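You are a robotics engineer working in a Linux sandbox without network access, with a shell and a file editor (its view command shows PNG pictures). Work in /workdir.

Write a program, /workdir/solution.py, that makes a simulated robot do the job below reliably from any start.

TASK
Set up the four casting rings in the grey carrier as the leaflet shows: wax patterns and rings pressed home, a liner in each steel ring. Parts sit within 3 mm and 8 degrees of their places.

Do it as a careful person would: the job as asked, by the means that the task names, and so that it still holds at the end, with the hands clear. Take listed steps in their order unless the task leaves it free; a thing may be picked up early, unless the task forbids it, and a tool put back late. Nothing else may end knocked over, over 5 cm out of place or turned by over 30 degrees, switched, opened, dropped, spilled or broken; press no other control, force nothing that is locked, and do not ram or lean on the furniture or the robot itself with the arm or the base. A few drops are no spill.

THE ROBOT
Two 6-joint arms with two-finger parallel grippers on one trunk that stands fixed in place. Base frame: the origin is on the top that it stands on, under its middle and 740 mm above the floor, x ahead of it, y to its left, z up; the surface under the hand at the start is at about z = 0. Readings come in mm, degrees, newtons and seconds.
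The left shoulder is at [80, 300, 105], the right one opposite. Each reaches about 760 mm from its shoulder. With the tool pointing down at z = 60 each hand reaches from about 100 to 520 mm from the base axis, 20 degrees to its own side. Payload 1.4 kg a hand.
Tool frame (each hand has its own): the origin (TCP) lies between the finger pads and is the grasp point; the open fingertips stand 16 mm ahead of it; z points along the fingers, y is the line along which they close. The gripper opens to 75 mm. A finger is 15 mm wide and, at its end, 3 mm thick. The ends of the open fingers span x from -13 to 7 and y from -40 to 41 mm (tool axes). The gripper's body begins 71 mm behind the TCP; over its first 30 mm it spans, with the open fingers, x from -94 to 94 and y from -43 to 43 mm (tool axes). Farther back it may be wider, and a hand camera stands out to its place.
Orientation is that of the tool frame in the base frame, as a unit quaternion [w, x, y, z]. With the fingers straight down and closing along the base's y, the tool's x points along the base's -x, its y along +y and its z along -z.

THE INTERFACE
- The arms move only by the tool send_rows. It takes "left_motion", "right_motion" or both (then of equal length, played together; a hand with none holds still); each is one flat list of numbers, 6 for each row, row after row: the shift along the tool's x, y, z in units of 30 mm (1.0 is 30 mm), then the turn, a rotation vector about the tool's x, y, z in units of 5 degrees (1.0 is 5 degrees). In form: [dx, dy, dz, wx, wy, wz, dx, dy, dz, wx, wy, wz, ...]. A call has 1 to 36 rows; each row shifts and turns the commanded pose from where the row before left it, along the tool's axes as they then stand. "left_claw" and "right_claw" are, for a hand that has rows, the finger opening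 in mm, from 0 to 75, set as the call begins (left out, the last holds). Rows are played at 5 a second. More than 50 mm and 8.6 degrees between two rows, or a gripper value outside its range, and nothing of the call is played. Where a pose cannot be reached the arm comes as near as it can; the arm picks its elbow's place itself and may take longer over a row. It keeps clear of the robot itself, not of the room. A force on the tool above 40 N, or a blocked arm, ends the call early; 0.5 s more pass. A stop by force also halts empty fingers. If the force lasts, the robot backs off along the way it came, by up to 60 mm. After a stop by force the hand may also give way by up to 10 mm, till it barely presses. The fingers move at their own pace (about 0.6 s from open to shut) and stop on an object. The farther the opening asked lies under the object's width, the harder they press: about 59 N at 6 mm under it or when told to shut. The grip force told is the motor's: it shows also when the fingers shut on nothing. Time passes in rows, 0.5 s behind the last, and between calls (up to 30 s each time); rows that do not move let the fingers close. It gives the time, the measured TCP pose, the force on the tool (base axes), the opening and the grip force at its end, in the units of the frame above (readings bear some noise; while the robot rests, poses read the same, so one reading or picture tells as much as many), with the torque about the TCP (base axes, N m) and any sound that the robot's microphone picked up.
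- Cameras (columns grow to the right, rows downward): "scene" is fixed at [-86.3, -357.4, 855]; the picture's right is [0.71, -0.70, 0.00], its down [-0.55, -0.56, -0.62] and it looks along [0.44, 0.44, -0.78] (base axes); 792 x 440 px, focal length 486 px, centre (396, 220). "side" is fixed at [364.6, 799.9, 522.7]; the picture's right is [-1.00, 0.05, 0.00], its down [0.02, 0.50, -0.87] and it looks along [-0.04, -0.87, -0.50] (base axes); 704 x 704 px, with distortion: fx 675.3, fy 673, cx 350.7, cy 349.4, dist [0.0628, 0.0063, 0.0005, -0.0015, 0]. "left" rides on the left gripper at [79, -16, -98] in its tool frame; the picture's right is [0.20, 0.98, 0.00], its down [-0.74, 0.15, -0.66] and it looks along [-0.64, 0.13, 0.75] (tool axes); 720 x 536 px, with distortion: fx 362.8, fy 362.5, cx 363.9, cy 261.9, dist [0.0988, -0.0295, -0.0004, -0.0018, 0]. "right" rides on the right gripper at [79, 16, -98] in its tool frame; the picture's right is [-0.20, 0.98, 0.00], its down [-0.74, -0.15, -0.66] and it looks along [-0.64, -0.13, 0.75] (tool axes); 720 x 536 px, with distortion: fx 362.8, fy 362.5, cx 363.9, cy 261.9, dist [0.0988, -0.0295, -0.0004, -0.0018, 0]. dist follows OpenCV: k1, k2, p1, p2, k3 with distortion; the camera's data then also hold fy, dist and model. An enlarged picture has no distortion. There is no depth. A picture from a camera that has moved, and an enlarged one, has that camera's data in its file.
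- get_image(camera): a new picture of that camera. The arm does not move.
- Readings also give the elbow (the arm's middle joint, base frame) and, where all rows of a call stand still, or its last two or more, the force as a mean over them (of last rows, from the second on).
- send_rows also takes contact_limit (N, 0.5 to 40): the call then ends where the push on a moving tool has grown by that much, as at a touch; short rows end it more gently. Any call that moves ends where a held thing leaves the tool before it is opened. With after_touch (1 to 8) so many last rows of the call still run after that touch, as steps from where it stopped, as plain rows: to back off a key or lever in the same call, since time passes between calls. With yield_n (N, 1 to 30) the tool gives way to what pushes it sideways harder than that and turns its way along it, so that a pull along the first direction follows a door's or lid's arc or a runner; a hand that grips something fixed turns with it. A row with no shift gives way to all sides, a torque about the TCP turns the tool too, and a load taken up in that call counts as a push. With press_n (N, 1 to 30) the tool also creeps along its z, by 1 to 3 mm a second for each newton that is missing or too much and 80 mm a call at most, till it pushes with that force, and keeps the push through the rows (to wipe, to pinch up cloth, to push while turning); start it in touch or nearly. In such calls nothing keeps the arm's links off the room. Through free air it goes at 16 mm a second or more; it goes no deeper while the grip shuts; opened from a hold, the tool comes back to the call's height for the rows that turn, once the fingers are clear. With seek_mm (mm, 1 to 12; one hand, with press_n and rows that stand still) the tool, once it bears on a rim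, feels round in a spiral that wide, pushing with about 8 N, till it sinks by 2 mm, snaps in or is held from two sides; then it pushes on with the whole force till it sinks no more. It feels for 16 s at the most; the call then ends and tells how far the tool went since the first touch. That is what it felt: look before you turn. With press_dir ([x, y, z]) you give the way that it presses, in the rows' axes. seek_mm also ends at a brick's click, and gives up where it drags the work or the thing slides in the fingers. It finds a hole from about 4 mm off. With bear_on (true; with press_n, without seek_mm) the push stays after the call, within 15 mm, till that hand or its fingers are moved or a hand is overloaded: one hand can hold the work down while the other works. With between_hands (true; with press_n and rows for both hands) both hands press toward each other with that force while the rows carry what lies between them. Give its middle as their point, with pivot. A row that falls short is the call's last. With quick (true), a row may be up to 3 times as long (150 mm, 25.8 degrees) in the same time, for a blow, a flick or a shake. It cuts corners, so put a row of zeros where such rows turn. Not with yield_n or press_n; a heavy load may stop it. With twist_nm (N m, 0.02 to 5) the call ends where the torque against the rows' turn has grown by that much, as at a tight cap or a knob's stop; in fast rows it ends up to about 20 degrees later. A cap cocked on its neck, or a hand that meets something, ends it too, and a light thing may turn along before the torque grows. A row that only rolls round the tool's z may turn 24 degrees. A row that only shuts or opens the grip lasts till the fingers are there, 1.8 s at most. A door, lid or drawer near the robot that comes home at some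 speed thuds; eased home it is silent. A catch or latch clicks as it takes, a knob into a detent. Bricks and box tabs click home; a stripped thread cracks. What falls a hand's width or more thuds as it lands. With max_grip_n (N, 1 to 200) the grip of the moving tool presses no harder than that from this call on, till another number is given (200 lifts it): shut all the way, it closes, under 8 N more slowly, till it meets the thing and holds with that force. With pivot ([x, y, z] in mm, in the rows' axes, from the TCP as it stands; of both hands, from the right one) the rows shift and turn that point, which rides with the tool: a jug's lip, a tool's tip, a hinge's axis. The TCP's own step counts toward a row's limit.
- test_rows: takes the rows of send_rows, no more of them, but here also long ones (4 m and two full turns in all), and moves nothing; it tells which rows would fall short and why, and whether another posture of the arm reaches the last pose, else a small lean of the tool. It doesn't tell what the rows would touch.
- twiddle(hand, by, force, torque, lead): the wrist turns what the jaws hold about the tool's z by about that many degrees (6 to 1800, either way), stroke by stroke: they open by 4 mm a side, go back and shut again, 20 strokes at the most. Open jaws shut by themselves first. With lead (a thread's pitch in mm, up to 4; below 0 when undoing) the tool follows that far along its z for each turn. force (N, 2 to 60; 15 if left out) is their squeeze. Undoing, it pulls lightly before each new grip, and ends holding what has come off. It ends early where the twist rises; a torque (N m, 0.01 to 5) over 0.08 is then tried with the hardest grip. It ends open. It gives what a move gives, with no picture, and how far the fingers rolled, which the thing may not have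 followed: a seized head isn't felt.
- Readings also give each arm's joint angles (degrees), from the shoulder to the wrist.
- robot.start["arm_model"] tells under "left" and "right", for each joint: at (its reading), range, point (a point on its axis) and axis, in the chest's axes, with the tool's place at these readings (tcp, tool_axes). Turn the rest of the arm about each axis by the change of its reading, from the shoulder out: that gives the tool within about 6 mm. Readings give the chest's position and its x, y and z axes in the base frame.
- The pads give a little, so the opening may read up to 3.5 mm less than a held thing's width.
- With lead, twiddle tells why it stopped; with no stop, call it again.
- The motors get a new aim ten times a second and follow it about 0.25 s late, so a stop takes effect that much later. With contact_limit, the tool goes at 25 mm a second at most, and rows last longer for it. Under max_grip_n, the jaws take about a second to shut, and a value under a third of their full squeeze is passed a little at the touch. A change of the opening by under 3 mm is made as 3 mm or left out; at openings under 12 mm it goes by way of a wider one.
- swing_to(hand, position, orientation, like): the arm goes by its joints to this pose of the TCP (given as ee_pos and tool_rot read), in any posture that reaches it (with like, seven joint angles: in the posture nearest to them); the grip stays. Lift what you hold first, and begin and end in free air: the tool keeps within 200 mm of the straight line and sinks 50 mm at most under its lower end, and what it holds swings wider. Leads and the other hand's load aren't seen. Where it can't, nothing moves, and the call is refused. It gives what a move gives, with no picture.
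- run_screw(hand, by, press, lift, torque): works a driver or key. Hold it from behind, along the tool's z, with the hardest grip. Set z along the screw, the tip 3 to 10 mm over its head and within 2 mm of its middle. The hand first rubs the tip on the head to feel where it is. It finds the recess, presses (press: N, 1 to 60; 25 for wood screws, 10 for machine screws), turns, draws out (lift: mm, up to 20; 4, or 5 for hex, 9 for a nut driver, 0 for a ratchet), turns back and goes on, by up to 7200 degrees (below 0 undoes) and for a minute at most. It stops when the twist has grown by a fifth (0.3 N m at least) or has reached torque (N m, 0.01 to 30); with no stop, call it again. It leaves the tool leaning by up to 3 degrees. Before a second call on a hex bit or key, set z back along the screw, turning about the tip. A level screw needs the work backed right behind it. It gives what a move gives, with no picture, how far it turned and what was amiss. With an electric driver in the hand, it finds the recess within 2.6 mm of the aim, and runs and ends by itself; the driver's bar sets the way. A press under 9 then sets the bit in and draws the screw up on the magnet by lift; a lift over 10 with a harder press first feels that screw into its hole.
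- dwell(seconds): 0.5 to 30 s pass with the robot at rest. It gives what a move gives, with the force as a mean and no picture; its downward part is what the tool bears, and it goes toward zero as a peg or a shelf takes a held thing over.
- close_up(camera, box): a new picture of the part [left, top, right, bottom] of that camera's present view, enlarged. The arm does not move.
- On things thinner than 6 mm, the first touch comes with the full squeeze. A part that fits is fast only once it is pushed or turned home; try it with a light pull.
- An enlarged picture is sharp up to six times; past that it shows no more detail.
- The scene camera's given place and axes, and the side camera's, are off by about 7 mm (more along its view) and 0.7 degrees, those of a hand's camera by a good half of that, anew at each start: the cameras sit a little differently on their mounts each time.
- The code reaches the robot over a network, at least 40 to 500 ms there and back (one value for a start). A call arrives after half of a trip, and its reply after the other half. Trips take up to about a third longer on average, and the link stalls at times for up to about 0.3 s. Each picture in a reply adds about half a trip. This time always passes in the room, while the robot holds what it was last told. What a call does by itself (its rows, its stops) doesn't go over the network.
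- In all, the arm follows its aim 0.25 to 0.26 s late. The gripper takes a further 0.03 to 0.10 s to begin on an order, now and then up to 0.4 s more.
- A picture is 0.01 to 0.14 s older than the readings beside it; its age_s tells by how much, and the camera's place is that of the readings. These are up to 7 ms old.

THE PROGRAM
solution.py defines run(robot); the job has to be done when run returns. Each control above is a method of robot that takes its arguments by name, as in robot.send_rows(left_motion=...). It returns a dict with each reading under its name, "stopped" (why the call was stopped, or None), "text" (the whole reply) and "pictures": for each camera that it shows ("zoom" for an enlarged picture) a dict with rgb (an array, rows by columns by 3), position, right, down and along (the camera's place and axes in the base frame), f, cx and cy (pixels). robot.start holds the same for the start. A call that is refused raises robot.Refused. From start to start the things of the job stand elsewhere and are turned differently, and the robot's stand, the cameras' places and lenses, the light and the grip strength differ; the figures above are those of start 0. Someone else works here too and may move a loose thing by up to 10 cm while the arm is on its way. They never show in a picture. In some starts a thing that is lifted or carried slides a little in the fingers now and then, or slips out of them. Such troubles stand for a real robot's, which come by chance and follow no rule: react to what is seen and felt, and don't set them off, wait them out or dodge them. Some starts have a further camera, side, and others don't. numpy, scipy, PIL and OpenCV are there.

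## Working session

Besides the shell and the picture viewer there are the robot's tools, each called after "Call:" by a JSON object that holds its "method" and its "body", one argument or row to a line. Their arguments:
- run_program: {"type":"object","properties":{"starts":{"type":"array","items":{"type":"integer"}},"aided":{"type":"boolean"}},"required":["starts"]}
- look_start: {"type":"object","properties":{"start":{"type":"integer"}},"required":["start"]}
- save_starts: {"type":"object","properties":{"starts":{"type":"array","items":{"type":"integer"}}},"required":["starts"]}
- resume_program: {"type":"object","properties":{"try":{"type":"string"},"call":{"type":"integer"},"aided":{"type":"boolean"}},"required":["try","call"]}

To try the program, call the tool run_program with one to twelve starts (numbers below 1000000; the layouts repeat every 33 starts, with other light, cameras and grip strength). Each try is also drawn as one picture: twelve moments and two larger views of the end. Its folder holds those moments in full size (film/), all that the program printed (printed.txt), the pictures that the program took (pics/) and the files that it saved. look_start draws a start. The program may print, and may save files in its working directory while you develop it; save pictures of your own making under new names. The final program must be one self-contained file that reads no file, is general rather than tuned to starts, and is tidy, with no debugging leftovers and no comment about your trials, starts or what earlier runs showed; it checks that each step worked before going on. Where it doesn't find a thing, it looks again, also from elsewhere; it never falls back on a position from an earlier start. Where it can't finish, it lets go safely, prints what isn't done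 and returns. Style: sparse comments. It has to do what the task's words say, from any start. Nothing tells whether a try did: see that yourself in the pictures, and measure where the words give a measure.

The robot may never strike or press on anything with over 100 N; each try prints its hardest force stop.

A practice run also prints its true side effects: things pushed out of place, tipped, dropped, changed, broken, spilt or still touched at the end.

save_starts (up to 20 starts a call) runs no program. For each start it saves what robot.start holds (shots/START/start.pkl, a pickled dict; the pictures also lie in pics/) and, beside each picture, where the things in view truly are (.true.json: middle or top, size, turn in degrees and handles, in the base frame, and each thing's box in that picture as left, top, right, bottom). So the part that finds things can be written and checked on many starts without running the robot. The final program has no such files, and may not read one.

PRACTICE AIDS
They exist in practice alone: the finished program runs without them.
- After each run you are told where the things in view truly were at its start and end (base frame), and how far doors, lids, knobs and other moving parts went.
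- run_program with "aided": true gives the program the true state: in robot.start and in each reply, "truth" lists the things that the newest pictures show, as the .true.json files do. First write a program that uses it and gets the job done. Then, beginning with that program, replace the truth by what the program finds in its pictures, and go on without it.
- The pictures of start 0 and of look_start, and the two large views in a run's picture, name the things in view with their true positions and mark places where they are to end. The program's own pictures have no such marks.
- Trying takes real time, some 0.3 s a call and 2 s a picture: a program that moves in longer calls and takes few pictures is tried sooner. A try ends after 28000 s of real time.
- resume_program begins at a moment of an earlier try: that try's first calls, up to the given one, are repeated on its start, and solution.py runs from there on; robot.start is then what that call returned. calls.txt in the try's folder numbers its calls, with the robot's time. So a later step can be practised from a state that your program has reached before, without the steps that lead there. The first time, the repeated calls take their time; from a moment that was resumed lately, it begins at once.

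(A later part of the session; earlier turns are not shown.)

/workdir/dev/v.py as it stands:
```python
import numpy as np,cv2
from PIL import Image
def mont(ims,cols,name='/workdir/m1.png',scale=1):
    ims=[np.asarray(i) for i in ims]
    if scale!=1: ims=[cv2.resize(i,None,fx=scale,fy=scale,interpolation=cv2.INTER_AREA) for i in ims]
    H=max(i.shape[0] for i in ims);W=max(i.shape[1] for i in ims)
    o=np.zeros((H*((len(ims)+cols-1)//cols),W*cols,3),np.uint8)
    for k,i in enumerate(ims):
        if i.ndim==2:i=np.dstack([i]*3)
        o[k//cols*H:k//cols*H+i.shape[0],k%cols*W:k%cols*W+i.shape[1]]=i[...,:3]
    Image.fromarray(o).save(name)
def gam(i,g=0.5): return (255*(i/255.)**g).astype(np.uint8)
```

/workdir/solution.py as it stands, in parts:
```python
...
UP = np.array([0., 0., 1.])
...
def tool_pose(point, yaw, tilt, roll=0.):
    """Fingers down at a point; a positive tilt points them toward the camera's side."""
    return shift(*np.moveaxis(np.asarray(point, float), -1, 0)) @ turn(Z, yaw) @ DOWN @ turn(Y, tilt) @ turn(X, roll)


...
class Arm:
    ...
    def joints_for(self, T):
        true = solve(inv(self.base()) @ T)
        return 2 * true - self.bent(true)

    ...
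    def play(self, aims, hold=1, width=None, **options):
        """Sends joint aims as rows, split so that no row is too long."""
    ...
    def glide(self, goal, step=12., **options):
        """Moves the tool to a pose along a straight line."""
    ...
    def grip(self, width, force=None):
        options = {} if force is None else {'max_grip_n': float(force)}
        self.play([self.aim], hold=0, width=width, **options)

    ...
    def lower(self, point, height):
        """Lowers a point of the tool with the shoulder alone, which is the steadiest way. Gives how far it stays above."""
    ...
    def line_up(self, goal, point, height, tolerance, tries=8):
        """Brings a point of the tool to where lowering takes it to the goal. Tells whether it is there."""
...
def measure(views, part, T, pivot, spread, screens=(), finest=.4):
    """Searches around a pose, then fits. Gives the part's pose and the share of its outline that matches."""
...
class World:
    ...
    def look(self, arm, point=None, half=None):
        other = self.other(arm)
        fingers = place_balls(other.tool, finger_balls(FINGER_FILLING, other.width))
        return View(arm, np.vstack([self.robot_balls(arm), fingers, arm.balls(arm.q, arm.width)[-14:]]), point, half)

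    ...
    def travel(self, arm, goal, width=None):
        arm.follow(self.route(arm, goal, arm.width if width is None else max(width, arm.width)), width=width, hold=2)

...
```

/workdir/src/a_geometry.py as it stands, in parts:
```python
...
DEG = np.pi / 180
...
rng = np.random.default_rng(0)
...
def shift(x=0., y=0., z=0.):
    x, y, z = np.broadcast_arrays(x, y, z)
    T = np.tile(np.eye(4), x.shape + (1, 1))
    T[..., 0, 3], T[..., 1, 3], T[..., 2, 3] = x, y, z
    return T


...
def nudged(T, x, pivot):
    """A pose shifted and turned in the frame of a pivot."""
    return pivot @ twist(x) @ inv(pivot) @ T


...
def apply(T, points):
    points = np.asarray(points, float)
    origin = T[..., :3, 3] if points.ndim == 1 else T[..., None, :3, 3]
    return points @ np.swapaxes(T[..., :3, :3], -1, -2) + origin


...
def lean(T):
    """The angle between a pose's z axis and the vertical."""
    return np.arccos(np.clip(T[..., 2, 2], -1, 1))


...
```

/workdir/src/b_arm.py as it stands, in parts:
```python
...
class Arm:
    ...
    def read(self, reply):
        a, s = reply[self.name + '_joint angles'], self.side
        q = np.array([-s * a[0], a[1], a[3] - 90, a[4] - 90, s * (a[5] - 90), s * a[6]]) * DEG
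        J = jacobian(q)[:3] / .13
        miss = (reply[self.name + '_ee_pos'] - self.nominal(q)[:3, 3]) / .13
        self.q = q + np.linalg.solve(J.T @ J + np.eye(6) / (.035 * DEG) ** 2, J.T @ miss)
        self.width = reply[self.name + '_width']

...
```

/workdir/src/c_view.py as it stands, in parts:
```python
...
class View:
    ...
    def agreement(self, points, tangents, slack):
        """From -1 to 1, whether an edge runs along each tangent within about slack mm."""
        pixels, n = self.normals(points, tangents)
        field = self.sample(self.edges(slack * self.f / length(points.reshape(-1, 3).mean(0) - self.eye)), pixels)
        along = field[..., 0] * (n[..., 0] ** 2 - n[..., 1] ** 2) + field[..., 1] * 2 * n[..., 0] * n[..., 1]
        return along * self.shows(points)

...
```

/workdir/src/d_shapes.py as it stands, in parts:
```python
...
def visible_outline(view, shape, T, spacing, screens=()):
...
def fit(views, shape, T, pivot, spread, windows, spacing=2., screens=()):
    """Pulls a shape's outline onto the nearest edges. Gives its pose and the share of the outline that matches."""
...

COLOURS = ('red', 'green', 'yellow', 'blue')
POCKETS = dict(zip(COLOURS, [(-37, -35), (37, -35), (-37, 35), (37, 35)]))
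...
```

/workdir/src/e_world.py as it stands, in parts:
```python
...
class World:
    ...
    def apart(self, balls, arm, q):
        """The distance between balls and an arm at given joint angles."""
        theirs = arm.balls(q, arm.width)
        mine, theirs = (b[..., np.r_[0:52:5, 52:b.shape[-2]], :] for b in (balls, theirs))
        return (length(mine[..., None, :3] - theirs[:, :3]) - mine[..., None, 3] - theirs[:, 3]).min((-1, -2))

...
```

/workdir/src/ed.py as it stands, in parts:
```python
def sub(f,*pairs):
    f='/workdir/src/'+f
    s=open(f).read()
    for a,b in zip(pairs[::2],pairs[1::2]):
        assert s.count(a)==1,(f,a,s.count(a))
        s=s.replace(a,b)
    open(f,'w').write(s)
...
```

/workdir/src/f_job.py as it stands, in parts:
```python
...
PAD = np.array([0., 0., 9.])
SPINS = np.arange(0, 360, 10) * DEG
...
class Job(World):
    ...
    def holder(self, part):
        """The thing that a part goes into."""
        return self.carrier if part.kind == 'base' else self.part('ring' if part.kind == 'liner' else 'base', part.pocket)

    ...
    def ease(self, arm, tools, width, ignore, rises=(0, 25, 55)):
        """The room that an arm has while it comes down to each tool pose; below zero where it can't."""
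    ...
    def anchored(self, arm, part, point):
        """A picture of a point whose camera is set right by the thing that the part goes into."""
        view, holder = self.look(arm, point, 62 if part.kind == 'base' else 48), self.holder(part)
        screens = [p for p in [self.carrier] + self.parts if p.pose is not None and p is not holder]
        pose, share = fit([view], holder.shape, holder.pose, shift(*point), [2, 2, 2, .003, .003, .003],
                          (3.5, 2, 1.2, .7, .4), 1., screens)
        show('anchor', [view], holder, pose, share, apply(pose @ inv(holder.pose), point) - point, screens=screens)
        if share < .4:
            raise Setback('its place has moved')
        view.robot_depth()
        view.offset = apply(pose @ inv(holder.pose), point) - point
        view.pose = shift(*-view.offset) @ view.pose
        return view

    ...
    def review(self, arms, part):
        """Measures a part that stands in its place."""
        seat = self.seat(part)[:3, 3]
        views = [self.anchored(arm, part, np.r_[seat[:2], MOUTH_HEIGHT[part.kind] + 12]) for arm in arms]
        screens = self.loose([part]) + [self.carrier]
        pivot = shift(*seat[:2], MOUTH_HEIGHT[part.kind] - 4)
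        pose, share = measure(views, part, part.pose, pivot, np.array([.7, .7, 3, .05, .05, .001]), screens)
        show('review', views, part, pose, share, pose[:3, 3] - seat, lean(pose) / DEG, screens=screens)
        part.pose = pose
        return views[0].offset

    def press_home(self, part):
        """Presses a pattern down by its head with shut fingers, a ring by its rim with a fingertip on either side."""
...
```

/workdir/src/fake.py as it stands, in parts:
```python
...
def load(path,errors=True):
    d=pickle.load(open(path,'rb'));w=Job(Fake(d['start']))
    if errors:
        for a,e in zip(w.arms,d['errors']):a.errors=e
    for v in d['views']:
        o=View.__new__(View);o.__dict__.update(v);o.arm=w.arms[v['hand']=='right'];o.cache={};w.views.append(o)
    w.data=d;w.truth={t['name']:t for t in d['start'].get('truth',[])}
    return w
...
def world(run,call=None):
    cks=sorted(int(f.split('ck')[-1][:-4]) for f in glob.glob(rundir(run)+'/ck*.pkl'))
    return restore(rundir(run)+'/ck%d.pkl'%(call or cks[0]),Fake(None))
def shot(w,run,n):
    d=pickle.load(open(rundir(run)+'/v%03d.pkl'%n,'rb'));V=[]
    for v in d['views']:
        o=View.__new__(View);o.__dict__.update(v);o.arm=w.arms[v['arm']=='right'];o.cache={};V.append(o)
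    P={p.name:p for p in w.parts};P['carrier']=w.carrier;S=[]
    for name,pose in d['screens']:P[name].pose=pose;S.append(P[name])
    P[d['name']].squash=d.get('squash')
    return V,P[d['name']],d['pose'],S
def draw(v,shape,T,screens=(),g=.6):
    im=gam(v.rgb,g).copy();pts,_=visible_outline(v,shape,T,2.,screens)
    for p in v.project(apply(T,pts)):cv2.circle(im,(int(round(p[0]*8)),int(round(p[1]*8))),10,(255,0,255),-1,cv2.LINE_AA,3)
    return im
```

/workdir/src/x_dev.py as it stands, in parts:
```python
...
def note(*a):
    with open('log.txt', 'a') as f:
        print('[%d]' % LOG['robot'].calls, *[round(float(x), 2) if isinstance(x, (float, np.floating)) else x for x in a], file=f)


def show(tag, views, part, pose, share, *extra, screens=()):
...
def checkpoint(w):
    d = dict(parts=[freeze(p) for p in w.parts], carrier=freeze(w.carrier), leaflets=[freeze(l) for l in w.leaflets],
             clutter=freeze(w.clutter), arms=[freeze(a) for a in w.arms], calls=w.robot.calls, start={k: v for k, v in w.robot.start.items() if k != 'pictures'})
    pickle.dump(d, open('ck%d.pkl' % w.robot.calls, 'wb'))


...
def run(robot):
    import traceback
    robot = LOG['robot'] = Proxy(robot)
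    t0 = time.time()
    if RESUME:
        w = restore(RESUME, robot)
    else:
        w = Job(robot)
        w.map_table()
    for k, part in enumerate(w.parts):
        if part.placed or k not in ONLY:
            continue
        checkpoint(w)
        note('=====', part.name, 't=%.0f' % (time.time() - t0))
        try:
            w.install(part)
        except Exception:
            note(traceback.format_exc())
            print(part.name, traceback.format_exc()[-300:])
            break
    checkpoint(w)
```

```bash
cd /workdir; cat src/e_world.py; cat src/fake.py m.py src/ed.py tr.py
```

```text
# ---------------------------------------------------------------- the room and the ways through it

MAST = np.array([(0, 0, 15, 58)] + [(-.28 * z, 0, z, 42) for z in range(60, 700, 35)], float)
ARM_FOOT = np.array([(60, 300, z, 52) for z in (20, 65)], float)
TIPS = 24


class World:
    def __init__(self, robot):
        self.robot = robot
        self.arms = [Arm(robot, name) for name in ('left', 'right')]
        self.parts, self.leaflets, self.clutter, self.carrier = parts_list(), [], None, None
        self.views = []

    def loose(self, ignore=()):
        """The parts whose place is known and that no hand holds."""
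        return [p for p in self.parts if p.pose is not None and p not in ignore and all(p is not a.held for a in self.arms)]

    def other(self, arm):
        return self.arms[arm is self.arms[0]]

    def robot_balls(self, arm):
        """All of the robot that does not belong to this arm's moving links."""
        other = self.other(arm)
        return np.vstack([MAST, ARM_FOOT, ARM_FOOT * [1, -1, 1, 1], other.balls(other.q, other.width, load=False)])

    def look(self, arm, point=None, half=None):
        other = self.other(arm)
        fingers = place_balls(other.tool, finger_balls(FINGER_FILLING, other.width))
        return View(arm, np.vstack([self.robot_balls(arm), fingers, arm.balls(arm.q, arm.width)[-14:]]), point, half)

    def apart(self, balls, arm, q):
        """The distance between balls and an arm at given joint angles."""
        theirs = arm.balls(q, arm.width)
        mine, theirs = (b[..., np.r_[0:52:5, 52:b.shape[-2]], :] for b in (balls, theirs))
        return (length(mine[..., None, :3] - theirs[:, :3]) - mine[..., None, 3] - theirs[:, 3]).min((-1, -2))

    def room(self, arm, q, width, ignore=(), load=True, alone=False):
        """The least distance between an arm and everything else. Fingertips may touch the table and the carrier."""
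        balls = arm.balls(q, width, load)
        p, r = balls[..., :3], balls[..., 3]
        x, y, z = np.moveaxis(p, -1, 0)
        if self.clutter is None:
            gap = np.minimum.reduce([(455 + .5 * z - x) * .89, z - np.clip(60 - .5 * (y + 100), 60, 100), 720 - abs(y)])
        else:
            gap = np.minimum(z, self.carrier.distance(p)) + 4 + 16 * (np.arange(z.shape[-1]) < TIPS)
            for thing in [self.clutter] + self.leaflets + self.loose(ignore):
                gap = np.minimum(gap, thing.distance(p))
        gap = np.minimum(gap, segment_distance(p, (0, 0, 0), (-200, 0, 700)) - 45)
        gap = np.minimum(gap, np.maximum(np.hypot(x, y) - 60, z - 60))
        gap = np.minimum(gap, segment_distance(p, (60, -300 * arm.side, 0), (60, -300 * arm.side, 100)) - 60)
        gap = (gap - r)[..., :-3].min(-1)
        F = [arm.base() @ f for f in frames(arm.bent(q))[1:3]]
        shoulder, elbow = F[0][..., None, :3, 3], F[1][..., None, :3, 3]
        own = np.minimum(segment_distance(p, shoulder, elbow), segment_distance(p, shoulder * [1, 1, 0], shoulder))
        gap = np.minimum(gap, (own - r - 50)[..., :-10].min(-1))
        other = self.other(arm)
        return gap if alone else np.minimum(gap, self.apart(balls, other, other.q) - 15)

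    def margins(self, arm, q, width):
        """The room, and the height over anything that may have been put on the table unseen."""
        balls = arm.balls(q, width)[..., :-5, :]
        return np.stack([self.room(arm, q, width), (balls[..., 2] - balls[..., 3]).min(-1) - 32], -1)

    def route(self, arm, goal, width):
        """Joint waypoints to a goal, with margins that may shrink only near either end."""
        start = arm.q
        ends = np.array([start, goal])
        levers = np.array([500, 500, 400, 280, 220, 150.])
        at_ends = self.margins(arm, ends, width)

        def passable(a, b):
            q = np.linspace(a, b, int(length((b - a) * levers) / 25) + 3)
            away = length((q[:, None] - ends) * levers)[..., None]
            return (self.margins(arm, q, width) > np.minimum(18, (at_ends - 2 + .1 * away).min(1))).all()

        if passable(start, goal):
            return [goal]
        trees = [[start]], [[goal]]
        for k in range(400):
            t = (k % 2, rng.uniform())[k > 11]
            T = arm.tool_at(start + t * (goal - start))
            q = arm.joints_for(shift(z=rng.uniform(20, 100)) @ T) if k < 12 else \
                start + t * (goal - start) + rng.normal([0, -8, -12, 0, 0, 0], 6 + k / 20) * DEG * [1, 1, 1, 1.5, 1.5, 2]
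            q = np.clip(q, arm.low + 3 * DEG, arm.high - 3 * DEG)
            if np.isnan(q).any() or self.margins(arm, q, width).min() < (18, 10)[k % 3 == 2]:
                continue
            found = []
            for tree in trees:
                near = sorted(tree, key=lambda path: length((path[-1] - q) * levers))[:2]
                path = next((path for path in [tree[0]] + near if passable(path[-1], q)), None)
                if path:
                    tree.append(path + [q])
                    found.append(path)
            if len(found) == 2:
                return found[0][1:] + [q] + found[1][::-1]
        raise Setback('no free way')

    def travel(self, arm, goal, width=None):
        arm.follow(self.route(arm, goal, arm.width if width is None else max(width, arm.width)), width=width, hold=2)

    def park(self, arm):
        goal = np.array([55 * arm.side, -25, 5, -12, 0, 0]) * DEG
        if abs(arm.q - goal).max() > 4 * DEG:
            self.travel(arm, goal)

    def sees(self, arm, q, points, width=0.):
        """Which points the camera would see from these joint angles."""
        camera = arm.tool_at(q) @ arm.lens_pose()
        p = apply(inv(camera), points)
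        inside = (abs(p[:, 0]) < .85 * p[:, 2]) & (p[:, 1] > -.62 * p[:, 2]) & (p[:, 1] < .25 * p[:, 2])
        own = arm.balls(q, width)
        balls = np.vstack([np.delete(own, np.s_[69:76], 0), self.robot_balls(arm)])
        inside[inside] = ~blocked(camera[:3, 3], points[inside], balls + [0, 0, 0, 2])
        return inside, camera[:3, 3]

    def survey_poses(self, arm, count):
        """Joint angles from which the camera covers this arm's half of the table."""
        points = grid(np.arange(0, 601, 30), np.arange(-90, 750 if arm.side > 0 else 420, 30) * arm.side, [10.])
        q = rng.uniform([-100, -60, -50, -50, -40, -112], [100, 50, 45, -5, 40, 112], (2500, 6)) * DEG
        T = arm.tool_at(q)
        q = q[(T[:, 2, 3] > 110) & (T[:, 2, 3] < 300) & ((T @ arm.mount)[:, 2, 2] < -.45)]
        q = q[self.room(arm, q, 0) > 30]
        worth = []
        for pose in q:
            seen, eye = self.sees(arm, pose, points)
            reach = length(points - eye)
            worth.append(seen * np.clip((520 - reach) / 150, 0, 1) * np.clip((eye[2] / reach - .5) / .2, 0, 1))
        worth, wanted, chosen = np.array(worth), np.ones(len(points)), []
        for _ in range(count):
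            best = (worth @ wanted).argmax()
            wanted *= 1 - .65 * worth[best]
            worth[abs(q - q[best]).max(-1) < 15 * DEG] = 0
            chosen.append(q[best])
        return chosen

    def tour(self, arm, poses):
        """Takes a whole picture at each of the poses."""
        poses, views = list(poses), []
        while poses:
            q = poses.pop(int(length((np.array(poses) - arm.q) * [2, 1, 1, 1, 1, 1]).argmin()))
            try:
                self.travel(arm, q, 0)
                views.append(self.look(arm))
            except Setback:
                continue
        self.views += views
        return views

    def target_poses(self, arm, point, count, taken):
        """Joint angles that differ as much as may be and all see a point."""
        corners, q = point + grid([-60, 0, 60], [-60, 0, 60], [0]), np.zeros((0, 6))
        for far in (300, 300, 400, 520, 700):
            more = look_poses(arm, point, (.65 * far, far), 4000)
            more = more[arm.tool_at(more)[:, 2, 3] < 280][:500]
            q = np.vstack([q] + [pose for pose in more[self.room(arm, more, 0) > 28]
                                 for seen, eye in [self.sees(arm, pose, corners)]
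                                 if seen.all() and eye[2] > .3 * length(eye - point)])
            if len(q) > 4 * count:
                break
        chosen = []
        for _ in range(min(count, len(q))):
            others = np.array(taken + chosen or [arm.q])
            chosen.append(q[length((q[:, None] - others) * [2, 1.5, 1.5, 1, 1, .6]).min(-1).argmax()])
        return chosen

    def balance(self):
        """Takes each camera's colour cast from the table."""
        points = grid(np.arange(120, 430, 10), np.arange(-280, 300, 10), [0.])
        for arm in self.arms:
            samples = [view.sample(view.chroma(), view.project(points))[view.shows(points)]
                       for view in self.views if view.arm is arm]
            if samples:
                arm.cast = (np.median(np.vstack(samples), 0) - TABLE_CHROMA).astype(np.float32)
        for view in self.views:
            view.cache = {}

    def sight_carrier(self, views):
        return [(view, inv(view.pose) @ T) for view in views for T in [find_discs(view)] if T is not None]

    def get_bearings(self):
        """Looks over the whole table and calibrates both arms on the carrier. Gives the carrier's pose."""
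        for arm in self.arms:
            arm.swing(np.r_[arm.q[0], 0, 0, -20 * DEG, 0, arm.q[5]])
        for arm in self.arms:
            self.park(arm)
        for _ in range(3):
            self.views = []
            for arm in self.arms:
                self.tour(arm, self.survey_poses(arm, 10 if arm.side > 0 else 7))
                self.park(arm)
            self.balance()
            sightings = self.sight_carrier(self.views)
            if not sightings:
                continue
            carrier, misses = calibrate(self.arms, sightings)
            for arm in self.arms:
                taken = []
                for count in (3, 8, 4, 4):
                    if sum(view.arm is arm for view, _ in sightings) < 11 or len(taken) < 8:
                        poses = self.target_poses(arm, carrier[:3, 3], count, taken)
                        sightings += self.sight_carrier(self.tour(arm, poses))
                        carrier, misses = calibrate(self.arms, sightings)
                        taken += poses
                self.park(arm)
            if len(misses) > 9 and np.percentile(misses, 80) < 5:
                for view in self.views:
                    view.update()
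                return carrier
        raise Setback('the carrier was not found')

    def map_table(self):
        self.carrier = Carrier(self.get_bearings())
        self.leaflets, self.clutter = find_leaflets(self.views), Clutter(self.views)
        self.find(self.parts, self.views)
        self.clutter.explain([self.carrier] + self.leaflets + self.loose())
        self.views = []

    def find(self, parts, views):
        """Searches pictures for parts, wherever nothing else is known to be."""
        for part in parts:
            part.pose = None
        places = grid(np.arange(-30, 660, 3.), np.arange(-400, 800, 3.), [0.])
        places = places[self.clutter.on_table(places)]
        for patterns in (False, True):
            for thing in [self.carrier] + self.leaflets + self.loose():
                places = places[thing.distance(places + 10 * UP) > 3]
            found = [(score, part, T) for part in parts if (part.kind == 'pattern') == patterns
                     for score, T in candidates(views, part, places, 3)]
            for score, part, T in sorted(found, key=lambda entry: -entry[0]):
                free = all(other.distance(apply(T, part.middle) * [1, 1, .5]) > 3 for other in self.loose())
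                if part.pose is None and score > .25 and free:
                    part.pose = T

    def viewpoints(self, arm, point, size):
        """Joint angles from which the camera sees all around a point, and the places of the camera."""
        q, eyes, around = [], [], point + grid([-size, 0, size], [-size, 0, size], [0])
        for near, far in ((150, 250), (220, 340), (320, 520)):
            more = look_poses(arm, point, (near, far), 5000, (-60, 35))[:700]
            for pose in more[self.margins(arm, more, 0).min(-1) > 14][:250]:
                seen, eye = self.sees(arm, pose, around)
                rays = np.linspace(point + 15 * unit(eye - point), eye, 25)
                if seen.sum() > 7 and all(thing.distance(rays).min() > 8 for thing in self.leaflets):
                    q, eyes = q + [pose], eyes + [eye]
            if len(q) > 25:
                break
        return np.reshape(q, (-1, 6)), np.reshape(eyes, (-1, 3))
import pickle,glob,sys
sys.path.insert(0,'/workdir/dev')
from v import mont,gam
for f in sorted(glob.glob('/workdir/src/[a-x]_*.py')): exec(compile(open(f).read(),f,'exec'))
np.set_printoptions(precision=2,suppress=True,linewidth=170)
def note(*a): print(*[round(float(x),2) if isinstance(x,(float,np.floating)) else x for x in a])
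class Fake:
    class Refused(Exception):pass
    def __init__(s,start): s.start=start
def load(path,errors=True):
    d=pickle.load(open(path,'rb'));w=Job(Fake(d['start']))
    if errors:
        for a,e in zip(w.arms,d['errors']):a.errors=e
    for v in d['views']:
        o=View.__new__(View);o.__dict__.update(v);o.arm=w.arms[v['hand']=='right'];o.cache={};w.views.append(o)
    w.data=d;w.truth={t['name']:t for t in d['start'].get('truth',[])}
    return w
def rundir(run): return glob.glob('/workdir/runs/%s*'%run)[0]
def world(run,call=None):
    cks=sorted(int(f.split('ck')[-1][:-4]) for f in glob.glob(rundir(run)+'/ck*.pkl'))
    return restore(rundir(run)+'/ck%d.pkl'%(call or cks[0]),Fake(None))
def shot(w,run,n):
    d=pickle.load(open(rundir(run)+'/v%03d.pkl'%n,'rb'));V=[]
    for v in d['views']:
        o=View.__new__(View);o.__dict__.update(v);o.arm=w.arms[v['arm']=='right'];o.cache={};V.append(o)
    P={p.name:p for p in w.parts};P['carrier']=w.carrier;S=[]
    for name,pose in d['screens']:P[name].pose=pose;S.append(P[name])
    P[d['name']].squash=d.get('squash')
    return V,P[d['name']],d['pose'],S
def draw(v,shape,T,screens=(),g=.6):
    im=gam(v.rgb,g).copy();pts,_=visible_outline(v,shape,T,2.,screens)
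    for p in v.project(apply(T,pts)):cv2.circle(im,(int(round(p[0]*8)),int(round(p[1]*8))),10,(255,0,255),-1,cv2.LINE_AA,3)
    return im
import sys,cv2,glob,numpy as np
sys.path.insert(0,'/workdir/dev')
from v import mont
d=glob.glob('/workdir/runs/%s*'%sys.argv[1])[0];ims=[]
sc=float(sys.argv[2])
for n in sys.argv[3:]:
    im=cv2.imread(f'{d}/v{int(n):03d}.jpg')[...,::-1]
    ims+=[im[:,i:i+720] for i in range(0,im.shape[1],720)]
mont(ims,min(len(ims),int(2.05/sc)),scale=sc)
def sub(f,*pairs):
    f='/workdir/src/'+f
    s=open(f).read()
    for a,b in zip(pairs[::2],pairs[1::2]):
        assert s.count(a)==1,(f,a,s.count(a))
        s=s.replace(a,b)
    open(f,'w').write(s)
def cut(f,a,b,new):
    f='/workdir/src/'+f
    s=open(f).read();i=s.index(a);j=s.index(b,i) if b else len(s)
    open(f,'w').write(s[:i]+new+s[j:])
import json,glob,sys
def truth(s):
    T={}
    for f in glob.glob(f'shots/{s}/pics/*.true.json'):
        for t in json.load(open(f))['things']:
            T[t['name']]=t
    return T
if __name__=='__main__':
    for s in range(33):
        T=truth(s)
        print('---',s,len(T))
        if s<6:
          for n in sorted(T):
            t=T[n]; print('  ',n.ljust(24),t['centre'],t['size'],t['yaw'],t['tilt'],{k:v for k,v in t.items() if k not in('name','centre','size','yaw','tilt','box')})
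```

```bash
cd /workdir; python3 m.py 021 0.5 14 17 20 23 26 29
```

```text
(no output)
```

View /workdir/m1.png

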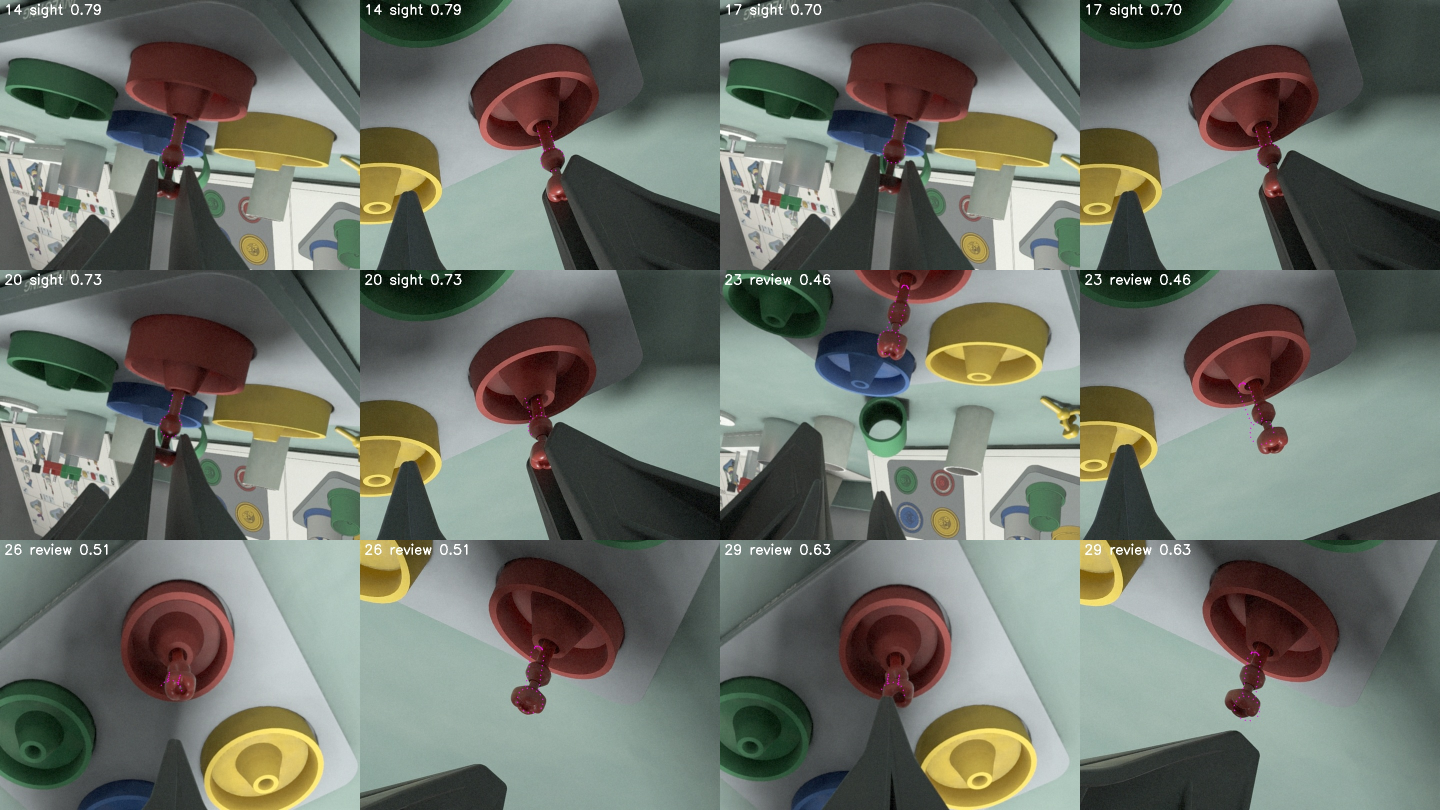

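```bash
cd /workdir; cat runs/021_start0/printed.txt | head -50; ls runs/021_start0/film; tail -20 runs/019_start0/log.txt; python3 m.py 021 0.66 4 6 7 9 10 30
```

```text
red wax pattern self.anchored(arm, part, np.r_[seat[:2], MOUTH_HEIGHT[part.kind] + 12]) for arm in arms]
             ~~~~~~~~~~~~~^^^^^^^^^^^^^^^^^^^^^^^^^^^^^^^^^^^^^^^^^^^^^^^^^^^^^^^^^^
  File "solution.py", line 1385, in anchored
    raise Setback('its place has moved')
<run_path>.Setback: its place has moved

00_518s.png
01_518s.png
02_546s.png
03_546s.png
04_546s.png
05_581s.png
06_581s.png
07_617s.png
08_617s.png
09_617s.png
10_637s.png
11_637s.png
[240] line up True
[241] #57 anchor share 0.66 [ 0.1 -0.6  1.2]
[242] #58 anchor share 0.68 [0.1 0.2 1.8]
[242] #59 sight share 0.71 [ 0.1 -0.  -0.2 -0.2  0.1  0. ]
[242] off hover [-0.9 -0.3 -0.3 -0.2  0.7  0. ]
[247] line up True
[248] #60 anchor share 0.66 [-0.2 -0.9  1.3]
[249] #61 anchor share 0.65 [0.4 1.  2.3]
[249] #62 sight share 0.74 [-0.   0.  -0.   0.   0.  -0.5]
[249] off hover [ 0.7  0.2 -1.9 -0.1  0.3  0. ]
[250] line up True
[251] #63 anchor share 0.64 [ 0.2 -0.7  1.4]
[252] #64 anchor share 0.64 [0.4 1.2 2.5]
[252] #65 sight share 0.74 [ 0.1 -0.  -0.2 -0.1  0.2 -0.1]
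[252] off hover [-0.4  0.4 -1.8 -0.   0.8  0. ]
[253] lowered -0.72 [-1.2  0.5 -5.7]
[255] pressed 3 [-1.2  0.7 -0.3] 52.9
[258] #66 anchor share 0.68 [-0.3 -0.1  1.8]
[259] #67 anchor share 0.44 [ 0.4 -0.4  0.2]
[259] #68 seated share 0.45 [-0.6 -0.2 -0.3] 1.36
```

View /workdir/m1.png

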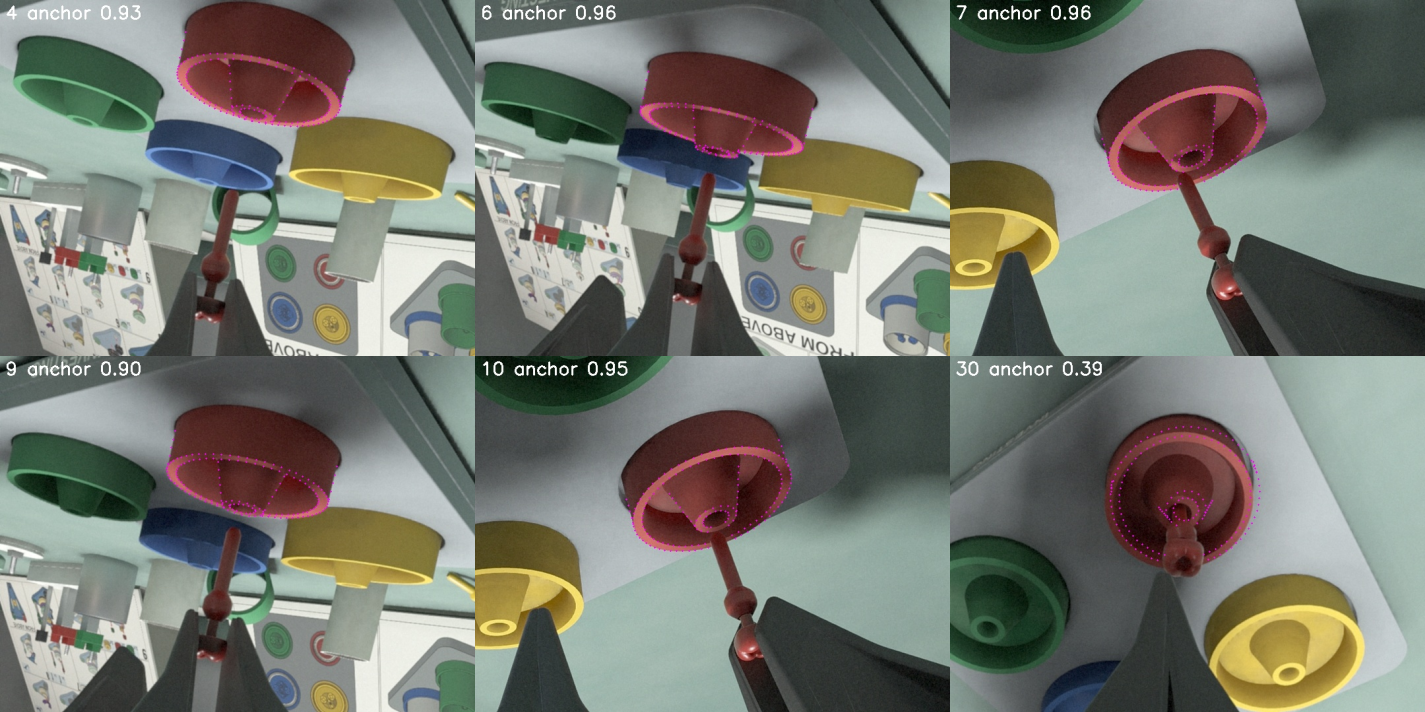

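```bash
cd /workdir; ls start0/pics shots/0/pics; python3 -c "
import json
d=json.load(open('shots/0/pics/000_scene.true.json'))
print(d.keys())
for t in d['things']: print({k:v for k,v in t.items() if k!='box'})
"
```

```text
shots/0/pics:
000_left.json
000_left.png
000_left.true.json
000_right.json
000_right.png
000_right.true.json
000_scene.json
000_scene.png
000_scene.true.json
000_side.json
000_side.png
000_side.true.json

start0/pics:
000_left.json
000_left.png
000_right.json
000_right.png
000_scene.json
000_scene.png
000_side.json
000_side.png
dict_keys(['time_s', 'things'])
{'name': 'ring carrier', 'centre': [255.0, 19.0, 7.0], 'size': [150.0, 146.0, 14.0], 'yaw': -95.0, 'tilt': 0, 'foot_top_z': [0.0, 14.0]}
{'name': 'red sprue base', 'centre': [139.0, 183.0, 11.0], 'size': [43.0, 43.0, 22.0], 'yaw': 15.0, 'tilt': 0, 'foot_top_z': [0.0, 22.0]}
{'name': 'small ring liner', 'centre': [411.0, -13.0, 25.0], 'size': [29.0, 29.0, 50.0], 'yaw': -34.0, 'tilt': 0, 'foot_top_z': [0.0, 50.0]}
{'name': 'green sprue base', 'centre': [348.0, 161.0, 11.0], 'size': [49.0, 49.0, 22.0], 'yaw': -32.0, 'tilt': 0, 'foot_top_z': [0.0, 22.0]}
{'name': 'yellow sprue base', 'centre': [270.0, 302.0, 11.0], 'size': [54.0, 54.0, 22.0], 'yaw': 79.0, 'tilt': 0, 'foot_top_z': [0.0, 22.0]}
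{'name': 'blue sprue base', 'centre': [249.0, 145.0, 11.0], 'size': [59.0, 59.0, 22.0], 'yaw': -90.0, 'tilt': 0, 'foot_top_z': [0.0, 22.0]}
{'name': 'large ring liner', 'centre': [410.0, -181.0, 25.0], 'size': [45.0, 45.0, 50.0], 'yaw': -113.0, 'tilt': 0, 'foot_top_z': [0.0, 50.0]}
{'name': 'red wax pattern', 'centre': [361.0, 310.0, 4.0], 'size': [9.0, 10.0, 36.0], 'yaw': -158.0, 'tilt': 87, 'foot_top_z': [-2.0, 10.0]}
{'name': 'small steel ring', 'centre': [183.0, -115.0, 17.0], 'size': [34.0, 34.0, 54.0], 'yaw': -75.0, 'tilt': 90, 'foot_top_z': [0.0, 34.0]}
{'name': 'green wax pattern', 'centre': [554.0, 286.0, 4.0], 'size': [20.0, 10.0, 36.0], 'yaw': 41.0, 'tilt': 87, 'foot_top_z': [-3.0, 11.0]}
{'name': 'green silicone ring', 'centre': [385.0, -84.0, 20.0], 'size': [40.0, 40.0, 54.0], 'yaw': 52.0, 'tilt': 90, 'foot_top_z': [0.0, 40.0]}
{'name': 'yellow wax pattern', 'centre': [409.0, 51.0, 6.0], 'size': [21.0, 22.0, 36.0], 'yaw': -55.0, 'tilt': 77, 'foot_top_z': [-12.0, 24.0]}
{'name': 'yellow silicone ring', 'centre': [207.0, -226.0, 27.0], 'size': [45.0, 45.0, 54.0], 'yaw': -127.0, 'tilt': 0, 'foot_top_z': [0.0, 54.0]}
{'name': 'blue wax pattern', 'centre': [440.0, 285.0, 7.0], 'size': [28.0, 26.0, 36.0], 'yaw': 82.0, 'tilt': 72, 'foot_top_z': [-16.0, 30.0]}
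{'name': 'large steel ring', 'centre': [403.0, -268.0, 27.0], 'size': [50.0, 50.0, 54.0], 'yaw': -160.0, 'tilt': 0, 'foot_top_z': [0.0, 54.0]}
{'name': 'green post', 'centre': [442.0, -338.0, 53.0], 'size': [14.0, 26.0, 94.0], 'yaw': -90.0, 'tilt': 0, 'foot_top_z': [6.0, 100.0]}
```

View /workdir/runs/021_start0/film.png

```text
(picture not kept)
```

```bash
cd /workdir; cat > /tmp/e1.py <<'E'
exec(open('/workdir/src/ed.py').read())
sub('d_shapes.py', '''COLOURS = ('red',''', '''def search(views, shape, T, pivot, spread, screens=(), slack=1.5):
    """Like fit, for a start that may be farther off than the edges lie apart."""
    outlines = [(view, *visible_outline(view, shape, T, 2., screens)) for view in views]
    trials, spread = rng.normal(size=(1500, 6)), np.asarray(spread, float)
    for scale in (1, .6, .35):
        poses = nudged(T, trials * spread, pivot)
        scores = np.hstack([np.zeros((len(trials), 5))]
                           + [view.agreement(apply(poses, points), tangents @ np.swapaxes(poses[:, :3, :3], 1, 2), slack * scale)
                              for view, points, tangents in outlines if len(points)]).mean(-1)
        best = trials[np.argsort(.004 * (trials ** 2).sum(-1) - scores)[:15]]
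        trials = np.repeat(best, 60, 0) + rng.normal(size=(900, 6)) * .3 * scale
    fits = [fit(views, shape, start, pivot, spread, np.geomspace(window, .4, 4), 1., screens)
            for start, window in ((T, 2.5), (nudged(T, best[0] * spread, pivot), 1.2))]
    return max(fits, key=lambda pair: pair[1])


COLOURS = ('red',''')
E
python3 /tmp/e1.py; cat > /tmp/t1.py <<'E'
exec(open('/workdir/src/fake.py').read())
import time
w=world('021',259)
ims=[]
for n in (23,26,29):
    V,part,pose,S=shot(w,'021',n)
    seat=w.seat(part); print(seat[:3,3])
    for z0 in (14.4,18,22):
        t=time.time()
        T0=shift(*seat[:2,3],z0)
        T,share=search(V,part.shape,T0,shift(*seat[:2,3],24),[.4,.4,3,.05,.05,.001],S,1.)
        print(n,z0,T[:3,3]-seat[:3,3]*[1,1,0],lean(T)/DEG,share,time.time()-t)
    ims+=[draw(v,part.shape,T,S) for v in V]
V,part,pose,S=shot(w,'021',30)
print(V[0].__dict__.keys())
T0=w.parts[0].pose
T,share=search(V,part.shape,T0,shift(*T0[:2,3],42),[2,2,2,.003,.003,.003],S)
print(T[:3,3]-T0[:3,3],share)
ims.append(draw(V[0],part.shape,T,S))
mont([cv2.resize(i,(720,540)) for i in ims],4,scale=.5)
E
python3 /tmp/t1.py
```

```text
[231.16  59.45  14.4 ]
23 14.4 [-0.03  0.21 21.29] 0.6186620441957662 0.6842105263157895 0.24640464782714844
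23 18 [-0.15 -0.38 21.29] 1.005473213674179 0.7105263157894737 0.08594775199890137
23 22 [-0.16 -0.28 21.29] 0.7539542791800157 0.7105263157894737 0.09224486351013184
[231.16  59.45  14.4 ]
26 14.4 [ 0.51  0.45 10.94] 1.7174497530126767 0.6538461538461539 0.19141244888305664
26 18 [-0.15 -0.12 17.72] 0.8756615967805047 0.5918367346938775 0.07569265365600586
26 22 [-0.22  0.25 21.46] 1.329518484165868 0.6774193548387096 0.0833122730255127
[231.16  59.45  14.4 ]
29 14.4 [-0.07 -0.1  21.33] 1.1533722800781105 0.6716417910447762 0.18165874481201172
29 18 [-0.23 -0.05 21.25] 0.992671856863592 0.6363636363636364 0.09770441055297852
29 22 [-0.19 -0.16 21.31] 1.302987642146709 0.6666666666666666 0.08932137489318848
dict_keys(['arm', 'q', 'strain', 'width', 'others', 'pose', 'rgb', 'f', 'centre', 'cache'])
[-0.23 -2.48 -0.62] 0.9195046439628483
```

View /workdir/m1.png

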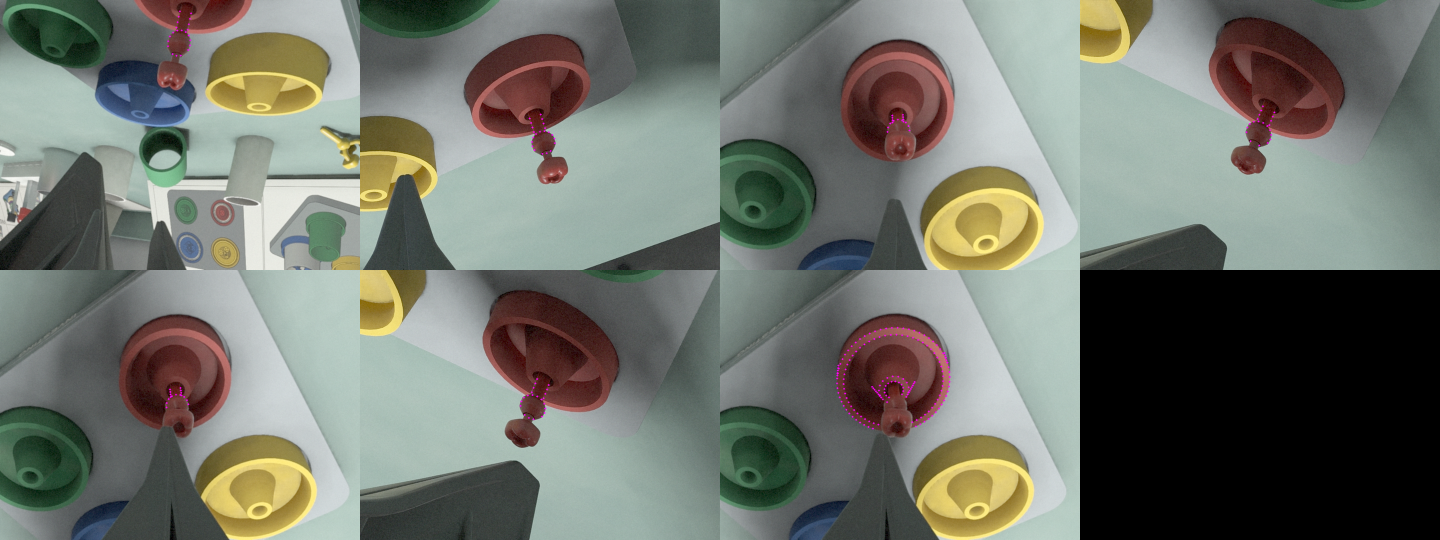

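```bash
cd /workdir; cat > src/mk.sh <<'E'
# usage: mk.sh [resume checkpoint] [python expr of part indices] [experiment file]
cd /workdir/src; (cat [a-w]_*.py x_dev.py; echo; echo "RESUME='$1'"; echo "ONLY=${2:-range(14)}"; [ -n "$3" ] && cat $3) > /workdir/solution.py; true
E
cat > /tmp/e1.py <<'E'
exec(open('/workdir/src/ed.py').read())
sub('f_job.py', '''        pose, share = fit([view], holder.shape, holder.pose, shift(*point), [2, 2, 2, .003, .003, .003],
                          (3.5, 2, 1.2, .7, .4), 1., screens)''', '''        pose, share = search([view], holder.shape, holder.pose, shift(*point), [2, 2, 2, .003, .003, .003], screens)''',
'''        pose, share = measure(views, part, part.pose, pivot, np.array([.7, .7, 3, .05, .05, .001]), screens)''',
'''        pose, share = search(views, part.shape, part.pose, pivot, [.5, .5, 2, .05, .05, .001], screens, 1.)''')
sub('x_dev.py', '''    for k, part in enumerate(w.parts):
        if part.placed''', '''    if 'experiment' in globals():
        try:
            experiment(w)
        except Exception:
            note(traceback.format_exc())
            print(traceback.format_exc()[-300:])
    for k, part in enumerate(w.parts):
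        if part.placed''')
E
python3 /tmp/e1.py
cat > /tmp/x.py <<'E'
def experiment(w):
    part = w.parts[4]
    part.pose = shift(*w.seat(part)[:2, 3], 21.3)
    part.placed = True
    for arm in w.arms:
        arm.glide(shift(z=25) @ arm.tool)
    w.press_home(part)
    checkpoint(w)
    arm = w.arms[0]
    top = apply(part.pose, 32 * UP)
    tools = tool_pose(top, SPINS, 0 * SPINS) @ shift(*-PAD)
    tool = tools[(w.ease(arm, tools, 30, [part]) - abs(np.nan_to_num(arm.joints_for(tools)[:, 5]))).argmax()]
    w.travel(arm, arm.joints_for(shift(z=30) @ tool), 30)
    arm.line_up(tool, PAD, 10, .8)
    arm.lower(PAD, apply(tool, PAD)[2])
    arm.grip(0, 10)
    arm.play([arm.aim], hold=2)
    note('width', arm.width)
    arm.glide(shift(z=14) @ arm.tool)
    for a in w.arms:
        show('pull', [w.look(a, top - 15 * UP, 50)], part, part.pose, 0)
E
sh src/mk.sh /workdir/runs/021_start0/ck323.pkl "[]" /tmp/x.py; python3 -c "import ast;ast.parse(open('/workdir/solution.py').read())"
```

```text
(no output)
```

Call:
{"method": "resume_program", "body": {
  "try": "021_start0",
  "call": 323
}}

```text
start 0: the program ran to its end; ended at 729 s after 57 calls; force stops 0; side effects: cr tree red is still touched; picture: runs/022_start0/film.png
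truly, at the start (base frame, mm): ring carrier middle [255.0, 19.0, 7.0], turned -95.0 degrees; red sprue base middle [139.0, 183.0, 11.0], turned 15.0 degrees; small ring liner middle [411.0, -13.0, 25.0], turned -34.0 degrees; green sprue base middle [348.0, 161.0, 11.0], turned -32.0 degrees; yellow sprue base middle [270.0, 302.0, 11.0], turned 79.0 degrees; blue sprue base middle [249.0, 145.0, 11.0], turned -90.0 degrees; large ring liner middle [410.0, -181.0, 25.0], turned -113.0 degrees; red wax pattern middle [361.0, 310.0, 4.0], turned -158.0 degrees; small steel ring middle [183.0, -115.0, 17.0], turned -75.0 degrees; green wax pattern middle [554.0, 286.0, 4.0], turned 41.0 degrees; green silicone ring middle [385.0, -84.0, 20.0], turned 52.0 degrees; yellow wax pattern middle [409.0, 51.0, 6.0], turned -55.0 degrees; yellow silicone ring middle [207.0, -226.0, 27.0], turned -127.0 degrees; blue wax pattern middle [440.0, 285.0, 7.0], turned 82.0 degrees; large steel ring middle [403.0, -268.0, 27.0], turned -160.0 degrees; green post middle [442.0, -338.0, 53.0], turned -90.0 degrees
truly, at the end (base frame, mm): ring carrier middle [255.0, 19.0, 7.0], turned -95.0 degrees; red sprue base middle [224.0, 56.0, 33.0], turned -41.0 degrees; small ring liner middle [411.0, -13.0, 25.0], turned -34.0 degrees; green sprue base middle [217.0, -15.0, 19.0], turned 159.0 degrees; yellow sprue base middle [292.0, 53.0, 19.0], turned 82.0 degrees; blue sprue base middle [286.0, -21.0, 19.0], turned -42.0 degrees; large ring liner middle [410.0, -181.0, 25.0], turned -113.0 degrees; red wax pattern middle [225.0, 56.0, 52.0], turned 136.0 degrees; small steel ring middle [183.0, -115.0, 17.0], turned -75.0 degrees; green wax pattern middle [554.0, 286.0, 4.0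], turned 41.0 degrees; green silicone ring middle [385.0, -84.0, 20.0], turned 52.0 degrees; yellow wax pattern middle [409.0, 51.0, 6.0], turned -55.0 degrees; yellow silicone ring middle [207.0, -226.0, 27.0], turned -127.0 degrees; blue wax pattern middle [440.0, 285.0, 7.0], turned 82.0 degrees; large steel ring middle [403.0, -268.0, 27.0], turned -160.0 degrees; wax stand middle [424.0, 185.0, 9.0], turned -90.0 degrees
```

```bash
cd /workdir; grep -v anchor runs/022_start0/log.txt
```

```text
[325] press plan 14.9 left 0.0
[330] witness [-103.  -165.2  107.1] 0.49
[332] #3 review share 0.69 [-0.1 -0.2  6.7] 1.15
[336] line up True
[339] touch 1.39 [-1.  -0.1  0.4]
[340]    force [-1.9  2.5  2.9] [-1.3 -1.1  2.2]
[341] pressed 3 [-1.  -0.7  0.8]
[343] #6 review share 0.66 [-0.  -0.   6.8] 1.32
[344]    force [-2.3  3.3  1.9] [-0.7 -1.3  1.6]
[345] pressed 6 [-1.6 -1.6  0.9]
[347] #9 review share 0.69 [ 0.1 -0.2  6.8] 1.97
[348]    force [-0.9  2.1  6.3] [-0.8 -1.9  1.1]
[349] pressed 10 [-0.7 -1.8  0.6]
[351] #12 review share 0.71 [ 0.1 -0.1  6.6] 1.21
[352] !! send_rows None ['heard: snap']
[352]    force [-1.5  1.2 12.5] [-0.6 -2.  -0.2]
[353] pressed 15 [-0.5 -1.9 -0.6]
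[355] #15 review share 0.69 [-0.1  0.3  5.7] 1.56
[356]    force [ 0.  -0.3 17.6] [-0.7 -2.7  0.8]
[357] pressed 20 [-1.2 -2.2 -0.5]
[359] #18 review share 0.77 [-0.1  0.5  5.8] 2.11
[360]    force [ 0.3  0.5 23.6] [ 0.2 -2.5  0.2]
[361] pressed 26 [-0.6 -2.1 -0.4]
[363] #21 review share 0.70 [-0.1  0.5  5.7] 2.21
[364]    force [-0.9  1.1 28. ] [-0.8 -2.2 -2.2]
[365] pressed 32 [-0.4 -2.4 -0.4]
[367] #24 review share 0.69 [-0.1 -0.1  5.5] 1.12
[370] #27 review share 0.67 [-0.  -0.1  5.8] 0.5
[377] width 9.4
[379] #28 pull share 0.00
[380] #29 pull share 0.00
```

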